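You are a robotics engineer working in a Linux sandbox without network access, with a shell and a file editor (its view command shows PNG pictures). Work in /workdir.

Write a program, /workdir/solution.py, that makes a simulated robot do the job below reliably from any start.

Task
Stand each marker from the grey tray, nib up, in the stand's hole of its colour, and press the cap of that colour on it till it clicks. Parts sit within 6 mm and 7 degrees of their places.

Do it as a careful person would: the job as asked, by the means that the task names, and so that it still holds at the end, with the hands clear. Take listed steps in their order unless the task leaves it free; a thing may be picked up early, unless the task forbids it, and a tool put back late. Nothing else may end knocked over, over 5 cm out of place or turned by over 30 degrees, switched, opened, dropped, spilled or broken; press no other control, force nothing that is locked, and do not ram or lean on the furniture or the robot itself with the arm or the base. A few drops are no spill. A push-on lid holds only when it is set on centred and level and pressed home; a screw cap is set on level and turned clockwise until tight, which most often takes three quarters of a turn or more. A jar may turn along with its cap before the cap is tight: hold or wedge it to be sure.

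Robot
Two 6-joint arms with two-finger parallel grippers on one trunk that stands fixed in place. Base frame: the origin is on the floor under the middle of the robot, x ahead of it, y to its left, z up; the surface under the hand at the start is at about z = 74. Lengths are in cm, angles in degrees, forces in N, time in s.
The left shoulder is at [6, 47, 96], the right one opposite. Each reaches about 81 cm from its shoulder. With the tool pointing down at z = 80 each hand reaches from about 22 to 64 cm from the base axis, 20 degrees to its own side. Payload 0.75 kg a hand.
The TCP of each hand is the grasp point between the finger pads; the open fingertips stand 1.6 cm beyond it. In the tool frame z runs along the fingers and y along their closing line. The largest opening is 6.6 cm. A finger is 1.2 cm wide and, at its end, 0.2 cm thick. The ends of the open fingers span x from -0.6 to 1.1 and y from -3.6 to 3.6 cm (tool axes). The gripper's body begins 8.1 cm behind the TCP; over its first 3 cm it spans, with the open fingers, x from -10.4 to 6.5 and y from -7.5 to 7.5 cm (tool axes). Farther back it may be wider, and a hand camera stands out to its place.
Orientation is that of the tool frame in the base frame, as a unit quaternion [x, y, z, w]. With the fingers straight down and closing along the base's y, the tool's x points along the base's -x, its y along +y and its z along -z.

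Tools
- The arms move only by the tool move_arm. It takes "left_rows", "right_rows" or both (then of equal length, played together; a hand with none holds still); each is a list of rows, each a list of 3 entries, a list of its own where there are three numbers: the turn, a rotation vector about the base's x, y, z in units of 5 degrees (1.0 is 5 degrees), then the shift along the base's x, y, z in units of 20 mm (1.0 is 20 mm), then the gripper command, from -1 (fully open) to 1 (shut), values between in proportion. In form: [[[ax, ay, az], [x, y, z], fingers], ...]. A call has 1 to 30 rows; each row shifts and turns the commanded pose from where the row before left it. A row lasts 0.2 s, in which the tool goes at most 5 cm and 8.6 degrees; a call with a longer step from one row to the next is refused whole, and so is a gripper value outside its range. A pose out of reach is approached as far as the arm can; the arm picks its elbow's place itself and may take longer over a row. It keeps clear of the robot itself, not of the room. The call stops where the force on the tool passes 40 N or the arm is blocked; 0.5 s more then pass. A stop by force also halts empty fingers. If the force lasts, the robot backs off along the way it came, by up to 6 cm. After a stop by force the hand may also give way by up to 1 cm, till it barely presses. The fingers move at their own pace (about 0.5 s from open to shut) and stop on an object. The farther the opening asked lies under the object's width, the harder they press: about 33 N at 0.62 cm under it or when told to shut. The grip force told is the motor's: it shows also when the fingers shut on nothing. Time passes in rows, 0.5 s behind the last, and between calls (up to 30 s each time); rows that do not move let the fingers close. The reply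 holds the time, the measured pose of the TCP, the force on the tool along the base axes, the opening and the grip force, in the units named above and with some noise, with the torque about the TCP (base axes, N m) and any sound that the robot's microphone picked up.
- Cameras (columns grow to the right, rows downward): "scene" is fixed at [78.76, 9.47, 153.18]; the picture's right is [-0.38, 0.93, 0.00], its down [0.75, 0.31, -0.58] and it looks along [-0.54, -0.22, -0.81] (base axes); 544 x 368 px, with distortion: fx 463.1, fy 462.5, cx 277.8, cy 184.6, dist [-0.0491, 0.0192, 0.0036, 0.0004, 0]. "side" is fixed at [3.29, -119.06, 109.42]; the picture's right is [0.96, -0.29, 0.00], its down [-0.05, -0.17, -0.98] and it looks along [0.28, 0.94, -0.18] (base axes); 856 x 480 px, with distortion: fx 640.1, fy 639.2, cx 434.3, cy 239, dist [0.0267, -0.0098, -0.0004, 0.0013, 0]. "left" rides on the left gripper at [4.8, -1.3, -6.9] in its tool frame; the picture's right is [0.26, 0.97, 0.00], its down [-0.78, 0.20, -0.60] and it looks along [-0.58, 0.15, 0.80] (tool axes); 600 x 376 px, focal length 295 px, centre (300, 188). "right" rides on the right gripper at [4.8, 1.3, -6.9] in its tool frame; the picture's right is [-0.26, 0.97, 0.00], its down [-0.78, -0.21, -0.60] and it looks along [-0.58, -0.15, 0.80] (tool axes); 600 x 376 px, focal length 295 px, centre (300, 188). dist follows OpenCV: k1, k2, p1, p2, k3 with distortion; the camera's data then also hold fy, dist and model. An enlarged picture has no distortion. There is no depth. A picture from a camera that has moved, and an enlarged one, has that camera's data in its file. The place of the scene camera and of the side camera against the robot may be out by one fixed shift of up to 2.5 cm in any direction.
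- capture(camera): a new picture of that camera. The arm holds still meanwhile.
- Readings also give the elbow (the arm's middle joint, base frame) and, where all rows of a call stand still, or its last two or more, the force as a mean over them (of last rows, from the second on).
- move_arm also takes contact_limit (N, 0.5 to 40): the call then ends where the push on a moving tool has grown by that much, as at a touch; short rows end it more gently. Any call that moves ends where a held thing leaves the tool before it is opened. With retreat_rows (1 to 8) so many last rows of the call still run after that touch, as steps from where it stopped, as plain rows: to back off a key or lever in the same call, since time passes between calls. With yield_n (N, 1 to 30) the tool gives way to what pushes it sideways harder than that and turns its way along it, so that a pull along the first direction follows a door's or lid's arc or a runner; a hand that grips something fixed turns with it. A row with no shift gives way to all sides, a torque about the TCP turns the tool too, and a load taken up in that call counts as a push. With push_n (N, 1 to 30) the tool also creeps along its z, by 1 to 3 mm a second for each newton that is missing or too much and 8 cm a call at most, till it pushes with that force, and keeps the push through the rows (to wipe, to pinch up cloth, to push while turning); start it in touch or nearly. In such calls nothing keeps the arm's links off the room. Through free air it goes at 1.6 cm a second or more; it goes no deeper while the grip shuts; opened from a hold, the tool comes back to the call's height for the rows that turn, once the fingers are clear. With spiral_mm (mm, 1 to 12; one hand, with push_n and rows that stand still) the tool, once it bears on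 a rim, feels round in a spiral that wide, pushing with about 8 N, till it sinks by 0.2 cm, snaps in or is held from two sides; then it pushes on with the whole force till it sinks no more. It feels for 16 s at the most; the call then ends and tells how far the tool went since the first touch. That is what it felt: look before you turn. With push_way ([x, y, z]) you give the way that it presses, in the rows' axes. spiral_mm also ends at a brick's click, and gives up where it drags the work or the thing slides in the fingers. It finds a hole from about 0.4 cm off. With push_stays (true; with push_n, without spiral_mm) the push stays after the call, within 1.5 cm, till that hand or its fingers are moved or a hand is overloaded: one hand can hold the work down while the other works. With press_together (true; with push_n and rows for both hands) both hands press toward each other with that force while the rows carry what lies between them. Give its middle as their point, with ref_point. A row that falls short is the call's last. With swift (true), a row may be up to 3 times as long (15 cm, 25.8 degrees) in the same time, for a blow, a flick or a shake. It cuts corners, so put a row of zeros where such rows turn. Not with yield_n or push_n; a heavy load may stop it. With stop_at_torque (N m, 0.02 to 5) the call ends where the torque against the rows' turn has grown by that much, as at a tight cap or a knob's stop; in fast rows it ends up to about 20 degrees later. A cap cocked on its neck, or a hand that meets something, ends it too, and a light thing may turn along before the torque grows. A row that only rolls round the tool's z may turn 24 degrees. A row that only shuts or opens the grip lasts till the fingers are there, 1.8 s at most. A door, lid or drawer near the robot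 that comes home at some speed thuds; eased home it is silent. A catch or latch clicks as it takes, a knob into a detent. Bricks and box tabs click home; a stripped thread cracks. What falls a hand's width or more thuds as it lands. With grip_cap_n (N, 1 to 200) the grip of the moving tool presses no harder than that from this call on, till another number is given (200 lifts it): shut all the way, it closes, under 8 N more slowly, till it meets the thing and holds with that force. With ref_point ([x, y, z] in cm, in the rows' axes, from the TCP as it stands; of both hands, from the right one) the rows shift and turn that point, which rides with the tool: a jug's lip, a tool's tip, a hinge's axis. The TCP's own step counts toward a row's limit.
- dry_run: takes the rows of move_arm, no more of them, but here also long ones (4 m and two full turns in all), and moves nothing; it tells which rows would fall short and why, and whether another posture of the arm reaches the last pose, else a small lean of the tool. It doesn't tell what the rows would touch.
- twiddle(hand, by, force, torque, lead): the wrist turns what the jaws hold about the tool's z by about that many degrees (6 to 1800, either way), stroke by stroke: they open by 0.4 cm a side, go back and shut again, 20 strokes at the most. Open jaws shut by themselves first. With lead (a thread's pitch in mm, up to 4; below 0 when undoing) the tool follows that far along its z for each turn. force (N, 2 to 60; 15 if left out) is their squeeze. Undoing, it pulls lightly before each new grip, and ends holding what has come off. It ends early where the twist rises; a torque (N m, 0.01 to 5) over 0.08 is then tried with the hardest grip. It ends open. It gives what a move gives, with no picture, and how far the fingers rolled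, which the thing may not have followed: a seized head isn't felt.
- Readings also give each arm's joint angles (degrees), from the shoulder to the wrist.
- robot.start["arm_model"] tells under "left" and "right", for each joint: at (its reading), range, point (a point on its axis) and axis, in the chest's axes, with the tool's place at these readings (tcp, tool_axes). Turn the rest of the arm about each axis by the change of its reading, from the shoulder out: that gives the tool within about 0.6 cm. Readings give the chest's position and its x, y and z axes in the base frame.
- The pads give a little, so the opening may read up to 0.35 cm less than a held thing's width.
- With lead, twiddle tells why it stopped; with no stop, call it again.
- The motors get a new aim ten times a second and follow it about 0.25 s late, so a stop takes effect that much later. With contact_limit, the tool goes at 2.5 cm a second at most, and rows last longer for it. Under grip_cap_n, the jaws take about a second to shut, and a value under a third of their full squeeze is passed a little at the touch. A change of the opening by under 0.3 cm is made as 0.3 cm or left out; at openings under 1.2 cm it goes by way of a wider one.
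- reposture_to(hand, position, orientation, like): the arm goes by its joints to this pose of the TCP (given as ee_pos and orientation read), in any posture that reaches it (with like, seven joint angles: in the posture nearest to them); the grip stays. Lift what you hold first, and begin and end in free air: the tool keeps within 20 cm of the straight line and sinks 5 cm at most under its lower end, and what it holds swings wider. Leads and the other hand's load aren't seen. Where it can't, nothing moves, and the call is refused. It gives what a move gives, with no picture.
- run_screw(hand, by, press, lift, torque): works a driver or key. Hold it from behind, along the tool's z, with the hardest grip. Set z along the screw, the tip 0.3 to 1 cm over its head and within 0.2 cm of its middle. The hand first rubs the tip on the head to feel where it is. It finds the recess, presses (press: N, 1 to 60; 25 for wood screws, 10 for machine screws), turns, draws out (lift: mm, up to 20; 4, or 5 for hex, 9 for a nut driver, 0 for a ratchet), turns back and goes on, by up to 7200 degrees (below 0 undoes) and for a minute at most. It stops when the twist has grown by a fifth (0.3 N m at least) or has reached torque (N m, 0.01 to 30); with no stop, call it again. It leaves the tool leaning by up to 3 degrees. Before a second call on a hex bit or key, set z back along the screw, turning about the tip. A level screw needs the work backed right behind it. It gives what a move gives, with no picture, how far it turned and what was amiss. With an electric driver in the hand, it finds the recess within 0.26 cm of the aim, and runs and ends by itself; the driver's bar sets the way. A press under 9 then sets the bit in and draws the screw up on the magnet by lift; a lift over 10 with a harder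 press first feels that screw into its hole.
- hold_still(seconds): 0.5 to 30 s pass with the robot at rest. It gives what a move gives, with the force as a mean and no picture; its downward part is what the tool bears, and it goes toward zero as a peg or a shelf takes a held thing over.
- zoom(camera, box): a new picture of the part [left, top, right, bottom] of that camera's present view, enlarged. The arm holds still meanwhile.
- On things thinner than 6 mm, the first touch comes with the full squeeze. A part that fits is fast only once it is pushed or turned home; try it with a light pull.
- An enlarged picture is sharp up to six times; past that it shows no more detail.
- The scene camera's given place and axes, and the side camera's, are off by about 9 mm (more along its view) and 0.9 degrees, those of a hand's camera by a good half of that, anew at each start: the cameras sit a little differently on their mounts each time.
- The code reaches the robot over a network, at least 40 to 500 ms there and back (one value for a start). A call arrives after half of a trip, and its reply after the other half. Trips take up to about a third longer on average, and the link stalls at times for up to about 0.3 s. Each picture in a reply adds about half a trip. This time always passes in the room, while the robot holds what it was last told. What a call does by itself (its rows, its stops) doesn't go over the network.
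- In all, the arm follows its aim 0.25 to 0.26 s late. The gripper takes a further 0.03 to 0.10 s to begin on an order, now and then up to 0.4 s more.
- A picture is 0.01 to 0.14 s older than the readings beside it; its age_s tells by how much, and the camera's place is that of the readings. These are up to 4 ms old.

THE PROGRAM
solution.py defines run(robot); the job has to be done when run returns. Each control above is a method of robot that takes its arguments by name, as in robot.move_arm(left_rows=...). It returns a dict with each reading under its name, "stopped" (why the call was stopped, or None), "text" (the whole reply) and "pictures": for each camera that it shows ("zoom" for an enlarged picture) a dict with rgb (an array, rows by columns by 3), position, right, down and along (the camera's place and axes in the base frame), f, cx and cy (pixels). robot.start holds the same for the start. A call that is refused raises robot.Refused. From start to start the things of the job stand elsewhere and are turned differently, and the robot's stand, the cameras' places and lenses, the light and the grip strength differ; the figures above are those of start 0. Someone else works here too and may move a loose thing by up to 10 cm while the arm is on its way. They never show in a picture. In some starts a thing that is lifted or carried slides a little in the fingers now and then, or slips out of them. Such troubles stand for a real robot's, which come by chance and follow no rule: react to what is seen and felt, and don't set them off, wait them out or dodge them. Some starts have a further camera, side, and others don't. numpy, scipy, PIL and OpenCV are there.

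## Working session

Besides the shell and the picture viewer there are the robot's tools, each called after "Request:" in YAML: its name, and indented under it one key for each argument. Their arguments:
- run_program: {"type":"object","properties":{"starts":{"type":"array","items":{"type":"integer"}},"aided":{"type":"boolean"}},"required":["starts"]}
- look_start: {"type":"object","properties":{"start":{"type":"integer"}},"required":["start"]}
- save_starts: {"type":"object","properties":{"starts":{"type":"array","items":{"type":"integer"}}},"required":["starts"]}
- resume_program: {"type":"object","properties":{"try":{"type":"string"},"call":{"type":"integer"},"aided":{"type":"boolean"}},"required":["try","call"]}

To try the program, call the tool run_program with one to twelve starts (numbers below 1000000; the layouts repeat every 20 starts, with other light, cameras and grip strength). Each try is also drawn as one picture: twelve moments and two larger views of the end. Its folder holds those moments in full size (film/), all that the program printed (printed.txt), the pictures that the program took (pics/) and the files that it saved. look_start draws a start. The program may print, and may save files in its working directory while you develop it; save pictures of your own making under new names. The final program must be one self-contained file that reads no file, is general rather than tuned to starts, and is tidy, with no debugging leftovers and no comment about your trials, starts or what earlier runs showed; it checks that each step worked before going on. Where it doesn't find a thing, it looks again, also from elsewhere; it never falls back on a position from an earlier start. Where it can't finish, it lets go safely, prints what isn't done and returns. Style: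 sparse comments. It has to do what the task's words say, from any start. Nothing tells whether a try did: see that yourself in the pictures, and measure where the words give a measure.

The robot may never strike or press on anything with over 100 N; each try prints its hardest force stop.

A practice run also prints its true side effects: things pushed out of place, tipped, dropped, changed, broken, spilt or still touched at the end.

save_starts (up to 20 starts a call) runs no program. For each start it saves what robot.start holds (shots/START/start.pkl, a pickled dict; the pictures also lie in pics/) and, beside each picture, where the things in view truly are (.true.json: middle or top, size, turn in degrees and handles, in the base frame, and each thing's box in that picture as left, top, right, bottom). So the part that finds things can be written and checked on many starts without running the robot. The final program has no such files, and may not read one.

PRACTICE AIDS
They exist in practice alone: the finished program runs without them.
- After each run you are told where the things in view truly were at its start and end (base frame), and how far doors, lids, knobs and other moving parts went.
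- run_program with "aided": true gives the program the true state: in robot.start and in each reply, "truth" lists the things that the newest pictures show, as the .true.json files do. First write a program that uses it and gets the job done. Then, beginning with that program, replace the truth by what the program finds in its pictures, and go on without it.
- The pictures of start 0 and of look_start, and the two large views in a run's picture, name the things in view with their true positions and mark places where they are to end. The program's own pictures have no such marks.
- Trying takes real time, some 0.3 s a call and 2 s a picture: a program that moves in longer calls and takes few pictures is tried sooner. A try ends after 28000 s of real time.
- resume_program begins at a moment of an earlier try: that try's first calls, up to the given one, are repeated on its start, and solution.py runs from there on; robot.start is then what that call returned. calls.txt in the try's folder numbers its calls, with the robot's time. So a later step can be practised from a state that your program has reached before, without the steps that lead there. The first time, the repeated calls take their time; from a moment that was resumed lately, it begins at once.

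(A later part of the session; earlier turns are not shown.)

```bash
cd /workdir && cat src/b_see.py src/c_parts.py
```

```text
# ---------------------------------------------------------------- pictures

COLOURS = ['orange', 'purple', 'pink', 'yellow', 'green', 'red', 'blue', 'black']
# hue, its spread, least saturation
PAINT = {'red': (2, 13, .3), 'orange': (24, 12, .6), 'yellow': (50, 12, .42), 'green': (142, 30, .28),
         'blue': (234, 18, .28), 'purple': (266, 18, .28), 'pink': (327, 18, .28)}


def ramp(x, zero, one):
    return np.clip((x - zero) / (one - zero), 0, 1)


def likeness(rgb, colour):
    """From 0 to 1: how well white-balanced pixels match a colour."""
    hsv = cv2.cvtColor(rgb.reshape(-1, 1, 3), cv2.COLOR_RGB2HSV).reshape(rgb.shape)
    h, s, v = hsv[..., 0], hsv[..., 1], hsv[..., 2]
    if colour == 'black':
        return ramp(v, .5, .3) * ramp(s * v, .12, .07)
    hue, spread, least = PAINT[colour]
    return ramp(np.abs((h - hue + 180) % 360 - 180), spread, .6 * spread) * ramp(s, least, least + .12) * ramp(v, .08, .16)


def strength(rgb, colour):
    """Like likeness, but without thresholds, so that it falls most steeply at a glossy part's very rim."""
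    hsv = cv2.cvtColor(rgb.reshape(-1, 1, 3), cv2.COLOR_RGB2HSV).reshape(rgb.shape)
    h, s, v = hsv[..., 0], hsv[..., 1], hsv[..., 2]
    if colour == 'black':
        return ramp(np.log(v + .1), .1, -1.8) * ramp(s * v, .2, .06)
    hue, spread, _ = PAINT[colour]
    return ramp(np.abs((h - hue + 180) % 360 - 180), 1.6 * spread, .8 * spread) * s * v / (v + .05)


def white_of(rgb):
    x = rgb[::3, ::3].reshape(-1, 3).astype(np.float32) + 1
    grey = x[np.ptp(x, axis=1) < .3 * x.mean(1)]
    if len(grey) < 50:
        grey = x
    return np.median(grey[grey.mean(1) >= np.percentile(grey.mean(1), 80)], 0)


def tint_of(rgb):
    white = white_of(rgb)
    return white / white.mean()


def camera_frame(picture):
    axes = np.array([picture['right'], picture['down'], picture['along']]).T
    return Rotation.from_matrix(axes).as_matrix(), np.array(picture['position'], float)


class View:
    """A white-balanced picture and the calibrated pose of its camera."""

    def __init__(self, picture, arm):
        self.rgb = picture['rgb'] / (arm.tint * white_of(picture['rgb']).mean())
        self.f, self.centre = picture['f'], np.array([picture['cx'], picture['cy']]) - .5
        self.size = np.array(self.rgb.shape[1::-1])
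        self.arm, self.reading, self.width = arm, arm.reading, arm.width
        p, R = arm.pose(arm.reading)
        axes, place = camera_frame(picture)
        self.in_tool = R.T @ axes, R.T @ (place - p)
        self.locate(arm.offset, arm.mount)
        self.paints = {}
        self.free = np.ones(self.rgb.shape[:2], np.uint8)
        for hand in (arm, arm.other):
            self.cover_fingers(*hand.pose(), hand.width)

    def cover_fingers(self, p, R, width):
        for side in (1, -1):
            corners = p + finger_corners(width, side) @ R.T
            for X in map(np.vstack, zip(corners, corners[1:])):
                if ((X - self.t) @ self.R)[:, 2].min() > .3:
                    hull = cv2.convexHull(np.int32(np.clip(self.project(X), -2e4, 2e4)))
                    cv2.fillConvexPoly(self.free, hull, 0)
                    cv2.polylines(self.free, [hull], True, 0, 3 + int(.2 * self.scale(p)))

    def locate(self, offset, mount):
        self.tool = p, R = self.arm.pose(self.reading + offset)
        self.R = R @ self.in_tool[0] @ turn(mount[:3])
        self.t = p + R @ (self.in_tool[1] + mount[3:])

    def project(self, X, R=None, t=None):
        Y = (X - (self.t if t is None else t)) @ (self.R if R is None else R)
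        return Y[..., :2] / np.maximum(Y[..., 2:], .1) * self.f + self.centre

    def shows(self, uv, margin=3):
        return ((uv > margin) & (uv < self.size - 1 - margin)).all(-1)

    def clear(self, uv):
        return self.shows(uv) & (self.sample(uv, self.free) > 0)

    def scale(self, X):
        return self.f / np.maximum((X - self.t) @ self.R[:, 2], 1)

    def paint(self, colour):
        if colour not in self.paints:
            self.paints[colour] = likeness(self.rgb, colour)
        return self.paints[colour]

    def sample(self, uv, image=None):
        image = self.rgb if image is None else image
        flat = uv.reshape(-1, 2).astype(np.float32)
        padded = np.vstack([flat, np.zeros((-len(flat) % 512, 2), np.float32)]).reshape(-1, 512, 2)
        values = cv2.remap(image, padded, None, cv2.INTER_LINEAR, borderValue=0)
        return values.reshape((-1,) + image.shape[2:])[:len(flat)].reshape(uv.shape[:-1] + image.shape[2:])

    def edges(self, uv, normals, colour, reach):
        """Seeks along the normals where the colour ends. Gives the places, which were found, and what lies outside."""
        steps = np.arange(-int(2 * reach) - 6, int(2 * reach) + 7) * .5
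        lines = self.sample(uv[:, None] + normals[:, None] * steps[:, None])
        drop = cv2.filter2D(likeness(lines, colour), -1, np.float32([[1, 1, 1, 1, 0, -1, -1, -1, -1]]) / 4)[:, 6:-6]
        best = np.argmax(drop - .1 * (steps[6:-6] / reach) ** 2, 1)
        rows = np.arange(len(uv))
        window = lines[rows[:, None], best[:, None] + np.arange(1, 12)]
        outside = window[:, -2:].mean(1)
        step = window[:, :2].mean(1) - outside
        share = ((window - outside[:, None]) * step[:, None]).sum(2) / ((step ** 2).sum(1)[:, None] + 1e-6)
        fine = (share[:, 1:-1].sum(1) - 4.5) * .5
        found = uv + normals * (steps[best + 6] + fine - .15)[:, None]
        good = (drop[rows, best] > .4) & self.shows(found, 4) & (np.abs(fine) < 1.5) & (norm(step, axis=1) > .08)
        return found, good, outside

    def rims(self, uv, normals, colour, reach, inset):
        """Seeks along the normals where a part of that colour ends. Gives the places and which were found."""
        span, depth = int(2 * reach) + 1, int(2 * inset) + 2
        steps = np.arange(-span - depth - 6, span + 7) * .5
        lines = self.sample(uv[:, None] + normals[:, None] * steps[:, None])
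        kernel = np.float32([[.3, .7, 1, 1, .6, 0, -.6, -1, -1, -.7, -.3]]) / 3.6
        drop = cv2.filter2D(strength(lines, colour), -1, kernel)[:, depth + 6:-6]
        inside = likeness(lines, colour)[:, 6:-depth - 6]
        score = drop * inside * (1 - .3 * np.linspace(-1, 1, 2 * span + 1) ** 2)
        score[:, 1:-1] *= (drop[:, 1:-1] >= drop[:, :-2]) & (drop[:, 1:-1] >= drop[:, 2:])
        rows, best = np.arange(len(uv)), score[:, 1:-1].argmax(1) + 1
        before, peak, after = (drop[rows, best + i] for i in (-1, 0, 1))
        fine = np.clip(.5 * (after - before) / (2 * peak - before - after + 1e-6), -.5, .5)
        return uv + normals * .5 * (best - span + fine)[:, None], score[rows, best] > .06


# ---------------------------------------------------------------- the stand

# The stand's frame lies on the tray's floor, under the middle of the holes.
FLOOR = 74.4
HOLES = np.array([[(i // 4 - .5) * 4.6, (i % 4 - 1.5) * 4.8, 4.5 + i // 4 * 1.585] for i in range(8)])
RING_OUTER, RING_INNER = (1.714, 1.74), (1.08, 1.134)


def on_stand(stand, X):
    """From the stand's frame (x, y, z, yaw) to the base frame."""
    return X @ rot_z(stand[3]).T + stand[:3]


def seek_stand(view, around, span, yaws, cell=.25):
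    """The pose at which the pattern of coloured rings matches the picture best, and the score."""
    offsets = np.arange(-span - 10, span + 10, cell)
    n, edge = len(offsets), int(10 / cell)
    r = norm(grid(*[np.arange(-8, 9) * cell] * 2), axis=-1)
    annulus = np.float32((r > 1) & (r < 1.8))
    maps = []
    for colour, hole in zip(COLOURS[:7], HOLES):
        plane = grid(offsets + around[0], offsets + around[1], [around[2] + hole[2]])[:, :, 0]
        match = cv2.filter2D(likeness(view.sample(view.project(plane)), colour), -1, annulus / annulus.sum())
        maps.append(np.sqrt(np.maximum(match, 0)))
    best = 0, around
    for yaw in yaws:
        cells = np.round(HOLES @ rot_z(yaw).T / cell).astype(int)
        score = sum(m[edge + i:n - edge + i, edge + j:n - edge + j] for m, (i, j, _) in zip(maps, cells))
        i, j = np.unravel_index(score.argmax(), score.shape)
        if score[i, j] > best[0]:
            best = score[i, j], np.array([around[0] + offsets[edge + i], around[1] + offsets[edge + j], around[2], yaw])
    return best


def sight_stand(view, around, span, turns, least):
    """Fits the rings' edges. Gives the pixels of the holes' middles and which rings were well seen, or None."""
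    _, stand = seek_stand(view, around, span, around[3] + rad(turns))
    R, t = view.R, view.t
    rim = circle(36)
    for reach in (10, 7, 4, 2.5, 2):
        points, pixels, normals, seen = [], [], [], np.zeros(8)
        for i, colour in enumerate(COLOURS):
            rims = [on_stand(stand, HOLES[i] + rim * r[i // 4]) for r in (RING_OUTER, RING_INNER)]
            outer, inner = (view.project(X, R, t) for X in rims)
            along = np.roll(outer, -1, 0) - np.roll(outer, 1, 0)
            n = unit(along[:, ::-1] * [1, -1])
            n *= np.sign(((outer - inner) * n).sum())
            wide = ((outer - inner) * n).sum(1) > 3.2
            for X, uv, way in [(rims[0], outer, n), (rims[1], inner, -n)][:1 if reach > 3 else 2]:
                found, good, beyond = view.edges(uv, way, colour, reach)
                if reach < 3:
                    good &= wide & (beyond[:, 0] > 1.15 * beyond[:, 2]) & (beyond[:, 0] > .25)
                points.append(X[good]), pixels.append(found[good]), normals.append(way[good])
                seen[i] += good.sum()
        points, pixels, normals = map(np.vstack, (points, pixels, normals))
        if len(points) < 40:
            return None

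        def misses(x):
            return np.r_[((view.project(points, R @ turn(x[:3]), t + x[3:]) - pixels) * normals).sum(1), 10 * x[:3], .5 * x[3:]]
        fit = least_squares(misses, np.zeros(6), loss='cauchy', f_scale=reach / 5, xtol=1e-4)
        R, t = R @ turn(fit.x[:3]), t + fit.x[3:]
    if (seen > 20).sum() < least or np.median(np.abs(fit.fun)) > .45:
        return None
    return view.project(on_stand(stand, HOLES), R, t), seen > 20


def moved_stand(stand, view, pixels, seen):
    """The stand's pose after a sighting. Mostly it stays put, but its tray is loose."""
    def misses(x):
        errors = (view.project(on_stand(stand + np.insert(x[:3], 2, 0), HOLES)) - pixels)[seen] / view.scale(stand[:3])
        return np.r_[(errors + x[3:]).ravel() / .03, x[3:] / .04, soften(x[:3] / [.08, .08, .004], 1)]
    return stand + np.insert(least_squares(misses, np.zeros(5), x_scale=[1, 1, .1, 1, 1]).x[:3], 2, 0)


def calibrate(arms, stand, sightings):
    """Fits the stand's pose, the joints' zero errors and the cameras' mounts to all sightings of the stand."""
    spread = np.r_[rad([1, .8, .8, 3, 1.5, 2.5]), rad([.5] * 3), [.5] * 3]

    def misses(x):
        out = [(x[2:3] - FLOOR) / .3, x[4:16] / spread, x[16:] / spread]
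        for view, pixels, seen in sightings:
            own = x[4:].reshape(2, 12)[arms.index(view.arm)]
            view.locate(own[:6], own[6:])
            out.append((view.project(on_stand(x[:4], HOLES)) - pixels)[seen].ravel() / (view.f / 600))
        return np.concatenate(out)
    x = np.concatenate([stand] + [np.r_[arm.offset, arm.mount] for arm in arms])
    fit = least_squares(misses, x, x_scale=np.r_[1, 1, 1, .02, spread, spread], loss='soft_l1', f_scale=2, xtol=1e-5)
    misses(fit.x)
    for arm, own in zip(arms, fit.x[4:].reshape(2, 12)):
        arm.offset, arm.mount = own[:6], own[6:]
    return fit.x[:4], np.sqrt(np.mean(fit.fun[25:] ** 2))


# ---------------------------------------------------------------- markers and caps

# Length, radius and coloured bands of the sketch and the whiteboard kind. A band is a list of
# (place along the axis, radius); the axis points up when the part is in its place.
SHAPES = {
    'marker': [(13., .72, [[(2.49, .71), (4.32, .71)], [(-6.49, .66), (-4.91, .74)], [(6.01, .19), (6.49, .08)]]),
               (11.54, .79, [[(1.71, .78), (3.31, .78)], [(-5.75, .71), (-4.9, .75)], [(5.28, .27), (5.75, .11)]])],
    'cap': [(3.12, .73, [[(-1.56, .755), (1.42, .685), (1.56, .55)]]),
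            (3.4, .79, [[(-1.7, .815), (1.58, .755), (1.7, .64)]])]}


class Part:
    def __init__(self, kind, colour):
        self.kind, self.colour, self.name = kind, colour, colour + ' ' + kind
        self.length, self.radius, self.bands = SHAPES[kind][COLOURS.index(colour) // 4]
        self.band_middles = [(band[0][0] + band[-1][0]) / 2 for band in self.bands[:2]]
        self.centre = self.axis = None
        self.certainty = 0
        self.placed = False
        self.missed_at = []

    def at(self, s):
        return self.centre + s * self.axis

    def lose(self):
        self.missed_at.append(self.centre)
        self.centre = None

    def note(self, fits, weight):
        """Takes one of two opposite fits as the pose. The certainty of which way it points adds up from look to look."""
        fit, opposite = fits
        margin = weight * (fit.quality - opposite.quality)
        if self.centre is not None and norm(fit.centre - self.centre) < 3:
            margin += self.certainty * round(fit.axis @ self.axis)
        _, self.centre, self.axis = fit if margin >= 0 else opposite
        self.certainty = abs(margin)

    def outline(self, centre, axis, view, bands, gap):
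        """Points round the coloured bands as this camera sees them: places on the axis, offsets from it, pixel normals."""
        places, offsets, tangents, outward = [], [], [], []
        for band in bands:
            s, r = np.array(band).T
            eye = unit(view.t - centre - s.mean() * axis)
            across = unit(np.cross(axis, eye))
            front = np.cross(across, axis)
            run = np.cumsum(np.r_[0, np.hypot(np.diff(s), np.diff(r))])
            t = np.linspace(.08, run[-1] - .08, int(run[-1] / gap) + 2)
            slope = np.interp(t + .02, run, np.c_[s, r] @ [1, 1j]) - np.interp(t - .02, run, np.c_[s, r] @ [1, 1j])
            for way in (across, -across):
                places.append(np.interp(t, run, s))
                offsets.append(np.outer(np.interp(t, run, r), way))
                tangents.append(np.outer(slope.real, axis) + np.outer(slope.imag, way))
                outward.append(np.tile(way, (len(t), 1)))
            for end, sign in ((0, -1), (-1, 1)):
                shows_face = abs(s[end]) > self.length / 2 - .1 and sign * axis @ eye > 0
                bulge = -front if shows_face else front
                a = np.linspace(.6, np.pi - .6, int(2 * r[end] / gap) + 1)
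                places.append(np.full(len(a), s[end]))
                offsets.append(r[end] * (np.outer(np.cos(a), across) + np.outer(np.sin(a), bulge)))
                tangents.append(np.outer(-np.sin(a), across) + np.outer(np.cos(a), bulge))
                outward.append(np.tile(sign * axis, (len(a), 1)))
        places, offsets = np.concatenate(places)[:, None], np.vstack(offsets)
        X = centre + places * axis + offsets
        uv = view.project(X)
        normals = unit(view.project(X + .01 * unit(np.vstack(tangents))) - uv)[:, ::-1] * [1, -1]
        normals *= np.sign(((view.project(X + .01 * np.vstack(outward)) - uv) * normals).sum(1))[:, None]
        return places, offsets, normals

    def match(self, views, starts, shifts, bands):
        """Tries each (centre, axis) with each shift. Gives the best score, from 0 to 1, and its pose."""
        best = -1, None, None
        for centre, axis in starts:
            contrast = seen = 0
            for view in views:
                places, offsets, normals = self.outline(centre, axis, view, bands, .5)
                uv = view.project(centre + places * axis + offsets + shifts[:, None])
                step = normals * np.minimum(.22, norm(offsets, axis=1))[:, None] * view.scale(centre)
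                paint, clear = view.paint(self.colour), view.clear(uv)
                contrast = contrast + clear * (view.sample(uv - step, paint) - view.sample(uv + step, paint))
                seen = seen + clear
            scores = (contrast / np.maximum(seen, 1)).mean(1)
            if scores.max() > best[0]:
                best = scores.max(), centre + shifts[scores.argmax()], axis
        return best

    def fit(self, views, centre, axis, prior, reaches=(.5, .4, .25, .14, .12), bands=None):
        """Refines a pose on the edges of the coloured bands. prior(centre, axis) gives further misses in sigmas."""
        for reach in reaches:
            found, shown = [], 0
            for view in views:
                places, offsets, normals = self.outline(centre, axis, view, bands or self.bands, .12)
                uv = view.project(centre + places * axis + offsets)
                scale = view.scale(centre + places * axis)
                pixels, good = view.rims(uv, normals, self.colour, max(2, reach * scale.mean()), .14 * scale.mean())
                clear = view.clear(uv)
                good &= clear & view.clear(pixels)
                shown += clear.sum()
                found.append([view] + [x[good] for x in (places, offsets, normals, pixels, np.hypot(.5, .025 * scale))])
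            basis = np.linalg.svd(axis[None])[2][1:]

            def misses(x):
                c, a = centre + x[:3], unit(axis + x[3:5] @ basis)
                edges = [((v.project(c + s * a + off + shift @ v.R.T[:2]) - uv) * n).sum(1) / sigma
                         for (v, s, off, n, uv, sigma), shift in zip(found, x[5:].reshape(-1, 2))]
                return np.concatenate([soften(e, 1 + 30 * reach ** 2) for e in edges] + [2 * prior(c, a), x[5:] / .04])
            result = least_squares(misses, np.zeros(5 + 2 * len(views)), xtol=1e-3, ftol=1e-3, max_nfev=15)
            centre, axis = centre + result.x[:3], unit(axis + result.x[3:5] @ basis)
        support = np.exp(-.5 * result.fun[:sum(len(f[1]) for f in found)] ** 2).sum()
        return Fit(support / max(shown, 20), centre, axis)


class Fit(namedtuple('Fit', 'quality centre axis')):
    def __gt__(self, other):
        return self.quality > other.quality
```

```bash
cd /workdir && cat src/d_plan.py src/e_find.py
```

```text
# ---------------------------------------------------------------- planning

HOLE_DEPTH, TRAY_FLOOR = 3.85, .4
TRAY = np.array([[-15.6, -30.65], [5.55, -30.65], [5.55, 30.65], [-15.6, 30.65]])
PEGS = grid([-8.6, -13.2], HOLES[:4, 1], [0]).reshape(-1, 3)
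CRADLES = grid([-5.65, -12.85], [-27.5, -23, -18.5, -14, 14, 18.5, 23, 27.5], [.2]).reshape(-1, 3)
# Boxes: the stand's two tiers and the tray; then, square to the robot, the table and the things at its back.
BLOCKS = np.array([[[-4.6, -9.7, -1], [4.7, 9.7, HOLES[0, 2]]], [[0, -9.7, -1], [4.7, 9.7, HOLES[4, 2]]],
                   [[-16, -31, -9], [6, 31, -.4]]])
TABLE = np.array([[[-19.7, -99, -9], [99, 99, -.8]], [[12.5, -99, -9], [99, 99, 11]], [[19, -99, -9], [99, 99, 24]]])
PLATFORM = np.array([[[-40, -99, 0], [17, 99, 83.5]]])
SPOTS = grid([-13.2, -10.9, -8.6, -2.5, 0, 2.5], np.arange(-11, 12) * 2.4, [0]).reshape(-1, 3)
PAD_X, TIP = .4, FINGER[0, 0]
EASY = 3

# A part's middle and axis in the tool frame, the opening with which the fingers pass round it,
# and the hand's turns about the part's axis at which the fingers clear what the part rests on.
Hold = namedtuple('Hold', 'centre axis opening spins')
Move = namedtuple('Move', 'cost arm hold p R gap')


def shell(low, high, step=1.7):
    X = grid(*[np.linspace(a, b, int((b - a) / step) + 2) for a, b in zip(low, high)]).reshape(-1, 3)
    return X[(np.isclose(X, low) | np.isclose(X, high)).any(1)]


def finger_points():
    heights = np.r_[np.arange(TIP, -2, -.35), np.arange(-2.4, -7.5, -.7)]
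    sections = np.array([np.interp(-heights, -FINGER[:, 0], column) for column in FINGER.T]).T
    return np.array([(x, side * y, z) for z, x0, x1, y0, y1 in sections for side in (1, -1)
                     for x in np.linspace(x0, x1, 4 if z > -1 else 6) for y in (y0 + 1e-3, y1)])


FINGER_POINTS = finger_points()
PALM_POINTS = np.vstack([shell([-3.3, -7.6, -10.3], [3.3, 7.6, -7.7]), shell([4.3, -2.6, -9.6], [6.6, 2.6, -7.2]),
                         shell([-11.6, -3.2, -15], [-4, 3.2, -9.7], 2.2)])


def hand_spheres(arm, q, opening, part=None, hold=None):
    """Centres and radii of spheres that stand for the hand, the forearm and what is held."""
    p, R, _, pivots = arm.frames(q)
    fingers = FINGER_POINTS + np.sign(FINGER_POINTS) * [0, opening / 2, 0]
    groups = [(p + fingers @ R.T, 0), (p + PALM_POINTS @ R.T, .6), (np.linspace(p - 13 * R[:, 2], pivots[3], 4), 4.2),
              (np.linspace(pivots[3], pivots[2], 10), 3.8)]
    if part:
        along = np.linspace(-1, 1, 12)[:, None] * (part.length / 2 - part.radius / 2)
        groups.append((p + (hold.centre + along * hold.axis) @ R.T, part.radius))
    return np.vstack([X for X, _ in groups]), np.concatenate([np.full(len(X), r) for X, r in groups])


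def arm_rods(arm):
    p, R, _, pivots = arm.frames(arm.q)
    w = arm.width / 2
    hand = [([PAD_X, s * (w + .3), .6], [0, s * (w + 1.2), -3], 1.2) for s in (1, -1)]
    hand += [([0, -w - .5, -5], [0, w + .5, -5], 3.2), ([0, -5.5, -9], [0, 5.5, -9], 3.8),
             ([5.2, 0, -8.5], [0, 0, -10], 2.4), ([-8.5, 0, -12.5], [0, 0, -13], 4.5), ([0, 0, -13], [0, 0, -HAND], 4.2)]
    if arm.held:
        part, hold = arm.held
        hand.append(rod_of(part, hold.centre, hold.axis))
    return [(p + R @ a, p + R @ b, r) for a, b, r in hand] + [(pivots[3], pivots[2], 4), (pivots[2], pivots[0], 5)]


def rod_of(part, centre, axis):
    half = axis * (part.length / 2 - .55 * part.radius)
    return centre - half, centre + half, part.radius


def box_gaps(X, boxes):
    d = np.maximum(boxes[:, 0] - X[:, None], X[:, None] - boxes[:, 1])
    return (np.sqrt((np.maximum(d, 0) ** 2).sum(2)) + np.minimum(d.max(2), 0)).min(1)


class Room:
    """Distances to the furniture and to rods (end, end, radius). Up to x = free_to the table is known to be clear."""

    def __init__(self, stand, rods, free_to=0, tried=()):
        rim = np.c_[TRAY, [.2] * 4]
        fixed = [(a, b, .48) for a, b in zip(rim, np.roll(rim, 1, 0))] + [(p, p + .75 * UP, .44) for p in PEGS]
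        fixed += [(p + [-.15, y, 0], p + [.15, y, .2], .25) for p in CRADLES for y in (-1, 1)]
        rods = [(on_stand(stand, a), on_stand(stand, b), r) for a, b, r in fixed] + rods
        self.stand, self.boxes = stand, np.vstack([TABLE + stand[:3], PLATFORM])
        self.boxes[1:3, 0, 0] += max(0, free_to - self.boxes[1, 0, 0])
        self.starts, ends, self.radii = (np.array(x) for x in zip(*rods))
        self.spans, self.tried = ends - self.starts, tried

    def rod_gaps(self, X):
        along = X @ self.spans.T - (self.starts * self.spans).sum(1)
        lengths = (self.spans ** 2).sum(1)
        t = np.clip(along / lengths, 0, 1)
        square = (X ** 2).sum(1)[:, None] - 2 * X @ self.starts.T + (self.starts ** 2).sum(1) + t * (t * lengths - 2 * along)
        return (np.sqrt(np.abs(square)) - self.radii).min(1)

    def gaps(self, X):
        return np.minimum(self.rod_gaps(X), np.minimum(box_gaps(self.local(X), BLOCKS), box_gaps(X, self.boxes)))

    def local(self, X):
        return (X - self.stand[:3]) @ rot_z(self.stand[3])

    def floor(self, X):
        x = self.local(X)[:2]
        return self.stand[2] - (0 if (x > TRAY[0]).all() and (x < TRAY[2]).all() else TRAY_FLOOR)

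    def resting(self, part, spot, axis):
        """The middle of a part that rests at that spot."""
        return np.r_[spot[:2], self.floor(spot) + (part.radius if is_lying(axis) else part.length / 2)]

    def clearance(self, arm, q, opening, *held):
        X, radii = hand_spheres(arm, q, opening, *held)
        return (self.gaps(X) - radii).min()


def is_lying(axis):
    return abs(axis[2]) < .7


def tool_pose(hold, centre, axis, spin):
    """The tool's pose that puts a held part there. spin turns the hand about the part's axis."""
    def frame(a, towards):
        n = unit(towards - (towards @ a) * a)
        return np.array([a, n, np.cross(a, n)]).T
    R = turn(axis * spin) @ frame(axis, -UP if is_lying(axis) else level(0)) @ frame(hold.axis, UP).T
    return centre - R @ hold.centre, R


def side_holds(part, axis):
    """Holds across the part, as (cost, hold). tilt is the tool's pitch once the part stands upright.

    In a tight spot one finger may brush down the side of a cap, which rolls away from it.
    """
    lying, cap = is_lying(axis), part.kind == 'cap'
    tilts = rad([-10, 0, 10, 20, 30, 42]) if lying else rad([30, 45, 60]) * np.sign(axis[2])
    places = [0, -.45, .45, -.9, .9] if cap else [6.5 - part.length / 2]
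    gaps = [(.55, 0, 0), (.3, 0, .75), (.4, .37, 1.1), (.4, -.37, 1.1)][:4 if cap and lying else 2]
    leans = rad([0, 10] if lying else [0])
    for tilt, flip, place, lean, (slack, aside, cost) in itertools.product(tilts, (1, -1), places, leans, gaps):
        opening = 2 * (part.radius + slack)
        depth = (part.radius - .12 - .55 * abs(np.sin(tilt)) - (opening / 2 + .2) * lean) / np.cos(tilt) if lying else .9
        a = np.array([-flip * np.cos(tilt), 0, -np.sin(tilt)])
        cost += (abs(tilt - tilts[len(tilts) // 2]) * 2 + (flip < 0) * .7 + .8 * (place - places[0]) ** 2 + 5 * lean
                 + 8 * max(0, .42 - depth))
        spins = ([lean, -lean] if lean else [0]) if lying else rad(np.arange(0, 360, 15))
        if depth > .2:
            yield cost, Hold(np.array([PAD_X, aside, TIP - depth]) - place * a, a, opening, spins)


def end_holds(part):
    """Holds from end to end, to draw a cap out of a tight spot."""
    for tilt, flip, shift, slack in itertools.product(rad([0, 14, 28, 40]), (1, -1), (0, -.25, .25, -.45, .45), (.55, .3)):
        depth = (part.radius - .12 - .55 * np.sin(tilt)) / np.cos(tilt)
        centre, spins = np.array([PAD_X + shift, 0, TIP - depth]), [tilt, -tilt] if tilt else [0]
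        yield 1 + tilt + 7 * shift ** 2 + (.55 - slack) * 3, Hold(centre, np.array([0., flip, 0]), part.length + 2 * slack, spins)


def is_endwise(hold):
    return abs(hold.axis[1]) > .5


def best_move(room, arm, hold, centre, axis, lift=4, least=.12):
    """The cheapest way to have the open hand round a part there, or None."""
    best = None
    for spin in hold.spins:
        p, R = tool_pose(hold, centre, axis, spin)
        q = arm.solve(p, R)
        above = q is not None and arm.solve(p + lift * UP, R)
        if q is None or above is None:
            continue
        margin = min((q - LOWEST).min(), (HIGHEST - q).min(), (above - LOWEST).min())
        cost = 5 * max(0, .25 - margin)
        cost += sum(move.arm is arm and norm(move.p - p) < 1.5 and norm(move.R - R) < .2 for move in room.tried)
        if best and cost >= best.cost:
            continue
        gap = room.clearance(arm, q, hold.opening)
        cost += 4 * max(0, .7 - gap) ** 2 + 6 * max(0, .25 - gap)
        if gap > least and (not best or cost < best.cost) and room.clearance(arm, (3 * q + above) / 4, hold.opening) > least:
            best = Move(cost, arm, hold, p, R, gap)
    return best


def plan_pick(room, arms, centre, axis, holds, onward=lambda arm, hold: 0, least=.12):
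    """The cheapest pick, counting the onward cost of each hold, or None."""
    best = Move(np.inf, *[None] * 5)
    for (cost, hold), arm in itertools.product(sorted(holds, key=lambda h: h[0]), arms):
        if cost >= best.cost:
            break
        move = best_move(room, arm, hold, centre, axis, least=least)
        if move and cost + move.cost < best.cost:
            best = min(best, move._replace(cost=cost + move.cost + onward(arm, hold)), key=cost_of)
    return best if best.arm else None


def cost_of(move):
    return move.cost if move else np.inf


def plan_place(room, arm, part, hold, centre):
    """How to bring a held part upright to that place, or None. A marker may be let go before it is right down."""
    covers_mouth = (np.array([PAD_X, 0, 1]) - hold.centre) @ hold.axis < .85 - part.length / 2
    if is_endwise(hold) or covers_mouth:
        return None
    hold = hold._replace(centre=hold.centre * [1, 0, 1], opening=2 * part.radius + .8,
                         spins=-arm.side * rad([15, 25, 5, 35, -5, 45, -15, 55, 65, 80]))
    best = None
    for short in (0, 1, 1.8) if part.kind == 'marker' else (0,):
        if .4 * short < cost_of(best):
            move = best_move(room, arm, hold, centre + short * UP, UP, HOLE_DEPTH + 1.5 - short, .25)
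            best = min(best, move and move._replace(cost=move.cost + .4 * short), key=cost_of)
    return best


def resting_places(room, part, lying):
    """Free places on the tray, as (cost, centre, axis), the roomiest first."""
    places = []
    for spot, axis in itertools.product(on_stand(room.stand, SPOTS), circle(12) if lying else [UP]):
        centre = room.resting(part, spot, axis)
        X = np.linspace(*rod_of(part, centre, axis)[:2], 12)
        gap = min(room.rod_gaps(X).min(), box_gaps(room.local(X), BLOCKS[:1]).min() - .5) - part.radius
        if gap > .5:
            places.append((max(0, 2.5 - gap), centre, axis))
    return sorted(places, key=lambda place: place[0])


# ---------------------------------------------------------------- finding the parts

def shifts_in(a, b, span, step):
    offsets = np.arange(-span, span + step / 2, step)
    return grid(offsets, offsets).reshape(-1, 2) @ np.array([a, b])


def disc(cells):
    return cv2.getStructuringElement(cv2.MORPH_ELLIPSE, (cells, cells))


def refine_loose(part, views, room, centre, axis):
    """Fits a part that rests on the tray or the table both ways round. The better fit comes first."""
    lying = is_lying(axis)
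    height = room.resting(part, centre, axis)[2]

    def prior(c, a):
        return soften(np.r_[(c[2] - height) / .08, a[2:] / .02 if lying else a[:2] / .04], 8)
    _, centre, axis = part.fit(views, centre, axis, prior)
    turned = centre + 2 * np.mean(part.band_middles) * axis, -axis
    return sorted((part.fit(views, c, a, prior, (.2, .12)) for c, a in ((centre, axis), turned)), key=lambda fit: -fit.quality)


def find_near(part, views, room, spot, axes, span):
    """Looks for a loose part with its main band about that spot and its axis among those given."""
    starts = [(room.resting(part, spot, axis) - part.band_middles[0] * axis, axis) for axis in axes]
    score, centre, axis = part.match(views, starts, shifts_in(level(0), level(np.pi / 2), span, .25), part.bands[:2])
    return refine_loose(part, views, room, centre, axis) if score > .25 else None


def find_anywhere(part, views, room):
    """The fits of a loose part at all spots of its colour on the table round the stand."""
    plane = room.stand[:3] + grid(np.arange(-22, 17, .25), np.arange(-50, 50, .25), [.6])[:, :, 0]
    paint = seen = 0
    for view in views:
        uv = view.project(plane)
        clear = view.clear(uv)
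        paint, seen = paint + clear * view.sample(uv, view.paint(part.colour)), seen + clear
    paint = cv2.morphologyEx(np.float32(paint / np.maximum(seen, 1)), cv2.MORPH_CLOSE, disc(2))
    blobs = cv2.morphologyEx(paint, cv2.MORPH_OPEN, disc(3)) - cv2.morphologyEx(paint, cv2.MORPH_OPEN, disc(13))
    blobs[box_gaps(room.local(plane.reshape(-1, 3)), BLOCKS[:1]).reshape(paint.shape) < 0] = 0
    blurred = cv2.GaussianBlur(blobs, None, 2)
    response = blurred.copy()
    for _ in range(16):
        cell = np.unravel_index(response.argmax(), response.shape)
        if response[cell] < .3:
            break
        spot = plane[cell]
        response[norm(plane - spot, axis=-1) < 2.4] = 0
        showing = [v for v in views if v.clear(v.project(spot + circle(8) * 1.5)).mean() > .7]
        showing = sorted(showing, key=lambda v: norm(v.t - spot))[:3]
        if showing and part.kind == 'cap':
            yield from (find_near(part, showing, room, spot, axes, 1.25) for axes in (circle(24)[:12], [UP]))
        elif showing:
            apart = np.abs(norm(plane - spot, axis=-1) - np.ptp(part.band_middles)) < .6
            way = unit(spot - plane[apart][blurred[apart].argmax()])
            showing += [v for v in views if v not in showing and v.clear(v.project(spot - 8 * way))][:2]
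            yield find_near(part, showing, room, spot, [rot_z(a) @ way for a in rad([-4, -2, 0, 2, 4])], .75)


def find_held(part, hold, views, p, R):
    """Where a held part is now: as expected, unless the pictures show clearly that it has slid or swung."""
    centre, axis, pad, closing = p + R @ hold.centre, R @ hold.axis, p + R @ [PAD_X, 0, 1], R[:, 1]
    starts = [(pad + M @ (centre - pad), M @ axis) for M in (turn(closing * a) for a in rad(np.arange(-24, 25, 3)))]
    _, start, way = part.match(views, starts, shifts_in(axis, np.cross(axis, closing), 1.2, .2), part.bands[:2])

    def firm(c, a):
        return np.r_[(c - p) @ closing / .08, a @ closing / .02, (c - centre) / .15, (a - axis) / .015]

    def loose(c, a):
        return np.r_[firm(c, a)[:2], soften((c - centre) / .3, 1), soften((a - axis) / .05, 1)]
    return likelier(part.fit(views, centre, axis, firm), max(part.fit(views, c, a, loose) for c, a in ((start, way), (centre, axis))))


def find_standing(part, views, mouth, centre):
    """Fits a part that is expected upright about there, over the mouth of its hole."""
    bands = part.bands[::2]
    shifts = grid(*[np.arange(-.8, 1, .2)] * 2, np.arange(-.4, 2.5, .2)).reshape(-1, 3)
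    _, start, _ = part.match(views, [(centre, UP)], shifts, bands)

    def loose(c, a):
        foot = c + a * (mouth[2] - 1.5 - c[2]) / a[2]
        return np.r_[(foot - mouth)[:2] / .12, a[:2] / .06, soften((c - centre)[2:] / .12, 2)]

    def firm(c, a):
        return np.r_[loose(c, a)[:2], a[:2] / .012, (c - centre)[2:] / .12]
    return likelier(part.fit(views, centre, UP, firm, bands=bands), part.fit(views, start, UP, loose, bands=bands))


def likelier(expected, other):
    return other if other.quality > expected.quality + .12 else expected
```

```bash
cd /workdir && cat src/f_work.py
```

```text
# ---------------------------------------------------------------- the workplace

ORDER = ['red', 'blue', 'green', 'black', 'purple', 'pink', 'orange', 'yellow']
# Views for the calibration: azimuth from the shoulder's bearing, pitch, roll, distance.
CALIBRATION_VIEWS = [(0, 75, 0, 25), (45, 60, -30, 22), (-15, 50, -90, 25), (15, 40, 90, 28), (60, 30, 120, 25),
                     (15, 30, -150, 28), (-45, 60, 0, 22), (45, 40, -120, 25), (20, 60, 0, 20)]


class Workplace:
    """The arms, the stand and the parts: where they are and how to move among them."""

    def __init__(self, robot):
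        self.arms = left, right = [Arm(robot, 'left'), Arm(robot, 'right')]
        left.other, right.other = right, left
        self.parts = {(kind, colour): Part(kind, colour) for colour in ORDER for kind in ('marker', 'cap')}
        self.stand = np.array([50, 0, FLOOR, 0])
        self.surveys, self.upset = 0, True
        self.tried = []

    def room(self, *without, arm=None, done=()):
        """The obstacles: without some parts, with those in done at their goals and, for an arm, with the other arm."""
        without += tuple(a.held[0] for a in self.arms if a.held)
        rods = [rod_of(p, self.goal(p), UP) if p in done else rod_of(p, p.centre, p.axis)
                for p in self.parts.values() if p not in without and (p in done or p.centre is not None)]
        free_to = max([p.centre[0] + 3 for p in self.loose()], default=0)
        return Room(self.stand, rods + (arm_rods(arm.other) if arm else []), free_to, self.tried)

    def loose(self):
        return [p for p in self.parts.values() if not p.placed and p.centre is not None]

    def marker_of(self, part):
        return self.parts['marker', part.colour]

    def mouth(self, colour):
        return on_stand(self.stand, HOLES[COLOURS.index(colour)])

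    def goal(self, part):
        """Where the part's middle belongs."""
        marker = self.marker_of(part)
        height = marker.length / 2 - HOLE_DEPTH
        if part.kind == 'cap':
            height += marker.bands[0][-1][0] + part.length / 2
        return self.mouth(part.colour) + height * UP

    # -------- moving

    def go(self, arm, path):
        stopped = arm.follow(path)['stopped']
        if stopped:
            raise Trouble(stopped)

    def route(self, arm, q):
        room, start = self.room(arm=arm), arm.q

        def gap(x):
            return room.clearance(arm, x, arm.width, *(arm.held or ()))
        ends = [(arm.pose(x)[0], gap(x)) for x in (start, q)]

        def is_free(x, margin):
            p = arm.pose(x)[0]
            return gap(x) > min(margin, *(g - .15 + .1 * margin * max(0, norm(p - end) - 2) for end, g in ends))

        def lifts(x):
            p, R = arm.pose(x)
            raised = [x] + [y for h in (1, 2, 3) for y in (arm.solve(p + 5 * h * UP, R), x - rad([0, 8 * h, 0, 0, 0, 0]))]
            return [y for y in raised if y is not None and y[1] > LOWEST[1]]
        for margin in (2, .8):
            outs, ins = ([y for y in lifts(x) if all(is_free(z, margin) for z in arm.sweep(x, y, 1.5))] for x in (start, q))
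            ways = [[a, b] for a in outs for b in ins] + [[a, self.home(arm), b] for a in outs[-2:] for b in ins[-2:]]
            ways = [[(a, b) for a, b in zip([start] + way, way + [q]) if norm(a - b) > 0] for way in ways]
            for legs in sorted(ways, key=lambda legs: sum(norm(a - b) + .1 for a, b in legs)):
                if all(is_free(x, margin) for a, b in legs for x in arm.sweep(a, b, 1.5)):
                    return [x for a, b in legs for x in arm.sweep(a, b)]
        return None

    def lift(self, arm, height):
        p, R = arm.pose()
        self.go(arm, arm.line(p + height * UP, R, .8))

    def travel(self, arm, q):
        for _ in range(3):
            if self.room().clearance(arm, arm.q, arm.width, *(arm.held or ())) < 0:
                self.lift(arm, 2)
        path = self.route(arm, q)
        if path is None:
            raise Trouble('no free way for the %s arm' % arm.name)
        self.go(arm, path)

    def home(self, arm):
        return arm.solve(np.array([28, 42. * arm.side, 100]), tool_axes(0, rad(80)))

    def park(self, arm):
        if norm(arm.q - self.home(arm)) > .1:
            self.travel(arm, self.home(arm))

    def busier_first(self):
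        return sorted(self.arms, key=lambda arm: -norm(arm.q - self.home(arm)))

    def look_from(self, arm, target, poses, *without):
        """Brings the camera to the first of these (tool axes, distance) that is free and shows the target."""
        room, scene = self.room(arm=arm), self.room(*without)
        for R, distance in poses:
            q = arm.view_pose(target, R, distance)
            if q is None or room.clearance(arm, q, arm.width) < 2.5:
                continue
            eye = arm.camera_pose(*arm.pose(q))[1]
            sight = np.linspace(target + 3 * unit(eye - target), eye, 30)
            path = self.route(arm, q) if scene.gaps(sight).min() > .7 else None
            if path:
                self.go(arm, path)
                return True
        return False

    # -------- getting to know the table

    def locate_stand(self):
        for arm in self.arms:
            self.park(arm)
        for y, arm in itertools.product((0, 14, -14), self.arms):
            target = np.array([50, y * arm.side, FLOOR + 8])
            self.park(arm.other)
            self.look_from(arm, target, [(tool_axes(heading(target - arm.shoulder), rad(65)), 30)])
            score, stand = seek_stand(arm.look(), self.stand, 28, rad(np.arange(-30, 31, 3)))
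            if score > 3.5:
                self.stand = stand
                return
        raise Trouble('the stand was not found')

    def calibrate(self):
        sightings = []
        for arm in self.arms:
            self.park(arm.other)
            count = 0
            for attempt, (azimuth, pitch, roll, distance) in enumerate(CALIBRATION_VIEWS * 2):
                again = attempt // len(CALIBRATION_VIEWS)
                if again and count >= 8:
                    break
                target = self.stand[:3] + 6 * UP
                R = tool_axes(heading(target - arm.shoulder) - arm.side * rad(azimuth), rad(pitch + 10 * again), -arm.side * rad(roll))
                if not self.look_from(arm, target, [(R, distance), (R, distance + 4)]):
                    continue
                view = arm.look()
                sighting = sight_stand(view, self.stand, 5, np.arange(-8, 9, 2), 4)
                if sighting:
                    count += 1
                    sightings.append((view, *sighting))
                    self.stand, _ = calibrate(self.arms, self.stand, sightings)
            if count < 5:
                raise Trouble('the %s arm could not be calibrated' % arm.name)

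    def track_stand(self, view, span=1, turns=(0,), rings=1, noise=0):
        sighting = sight_stand(view, self.stand, span, turns, rings)
        stand = moved_stand(self.stand, view, *sighting) if sighting else self.stand
        if norm((stand - self.stand) * [1, 1, 1, 8]) > noise:
            self.stand = stand
            for part in self.parts.values():
                if part.placed:
                    part.centre, part.axis = self.goal(part), UP

    def survey(self):
        """Looks the table over, each time from a little elsewhere, and finds all loose parts."""
        swing = [0, 25, -25][self.surveys % 3]
        self.surveys, self.upset = self.surveys + 1, False
        views = []
        for arm in self.busier_first():
            self.park(arm.other)
            for x, y in [(-14, 4), (-2, 12), (-2, 24), (-4, 36), (-15, 32), (-15, 18)]:
                target = on_stand(self.stand, np.array([x, arm.side * y, 1]))
                poses = [(tool_axes(self.stand[3] - arm.side * rad(azimuth + swing), rad(pitch)), 29)
                         for pitch in (100, 88, 76, 64) for azimuth in (0, 25, 50)]
                if self.look_from(arm, target, poses, *self.parts.values()):
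                    views.append(arm.look())
                    self.track_stand(views[-1], 12, np.arange(-20, 21, 2), 4, .3)
        room = self.room()
        for part in self.parts.values():
            if not part.placed:
                found = [(self.merit(part, fits[0]), fits) for fits in find_anywhere(part, views, room) if fits]
                merit, fits = max(found, key=lambda pair: pair[0], default=(0, None))
                if merit > .4:
                    part.note(fits, .15)

    def merit(self, part, fit):
        """The quality of a fit, less what speaks against it."""
        def near(spots, radius):
            return sum(norm((fit.centre - spot)[:2]) < radius for spot in spots)
        marker = self.marker_of(part)
        doubt = .15 * near(part.missed_at, 1.5) + (fit.centre[0] < self.stand[0] + TABLE[0, 0, 0])
        if part.centre is not None:
            doubt += .15 * (not near([part.centre], 3))
        if not is_lying(fit.axis):
            doubt += .3 * (not near(on_stand(self.stand, PEGS), .7))
        if part is not marker and marker in self.loose():
            doubt += .3 * near(map(marker.at, marker.band_middles), 1.2)
        return fit.quality - doubt
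```

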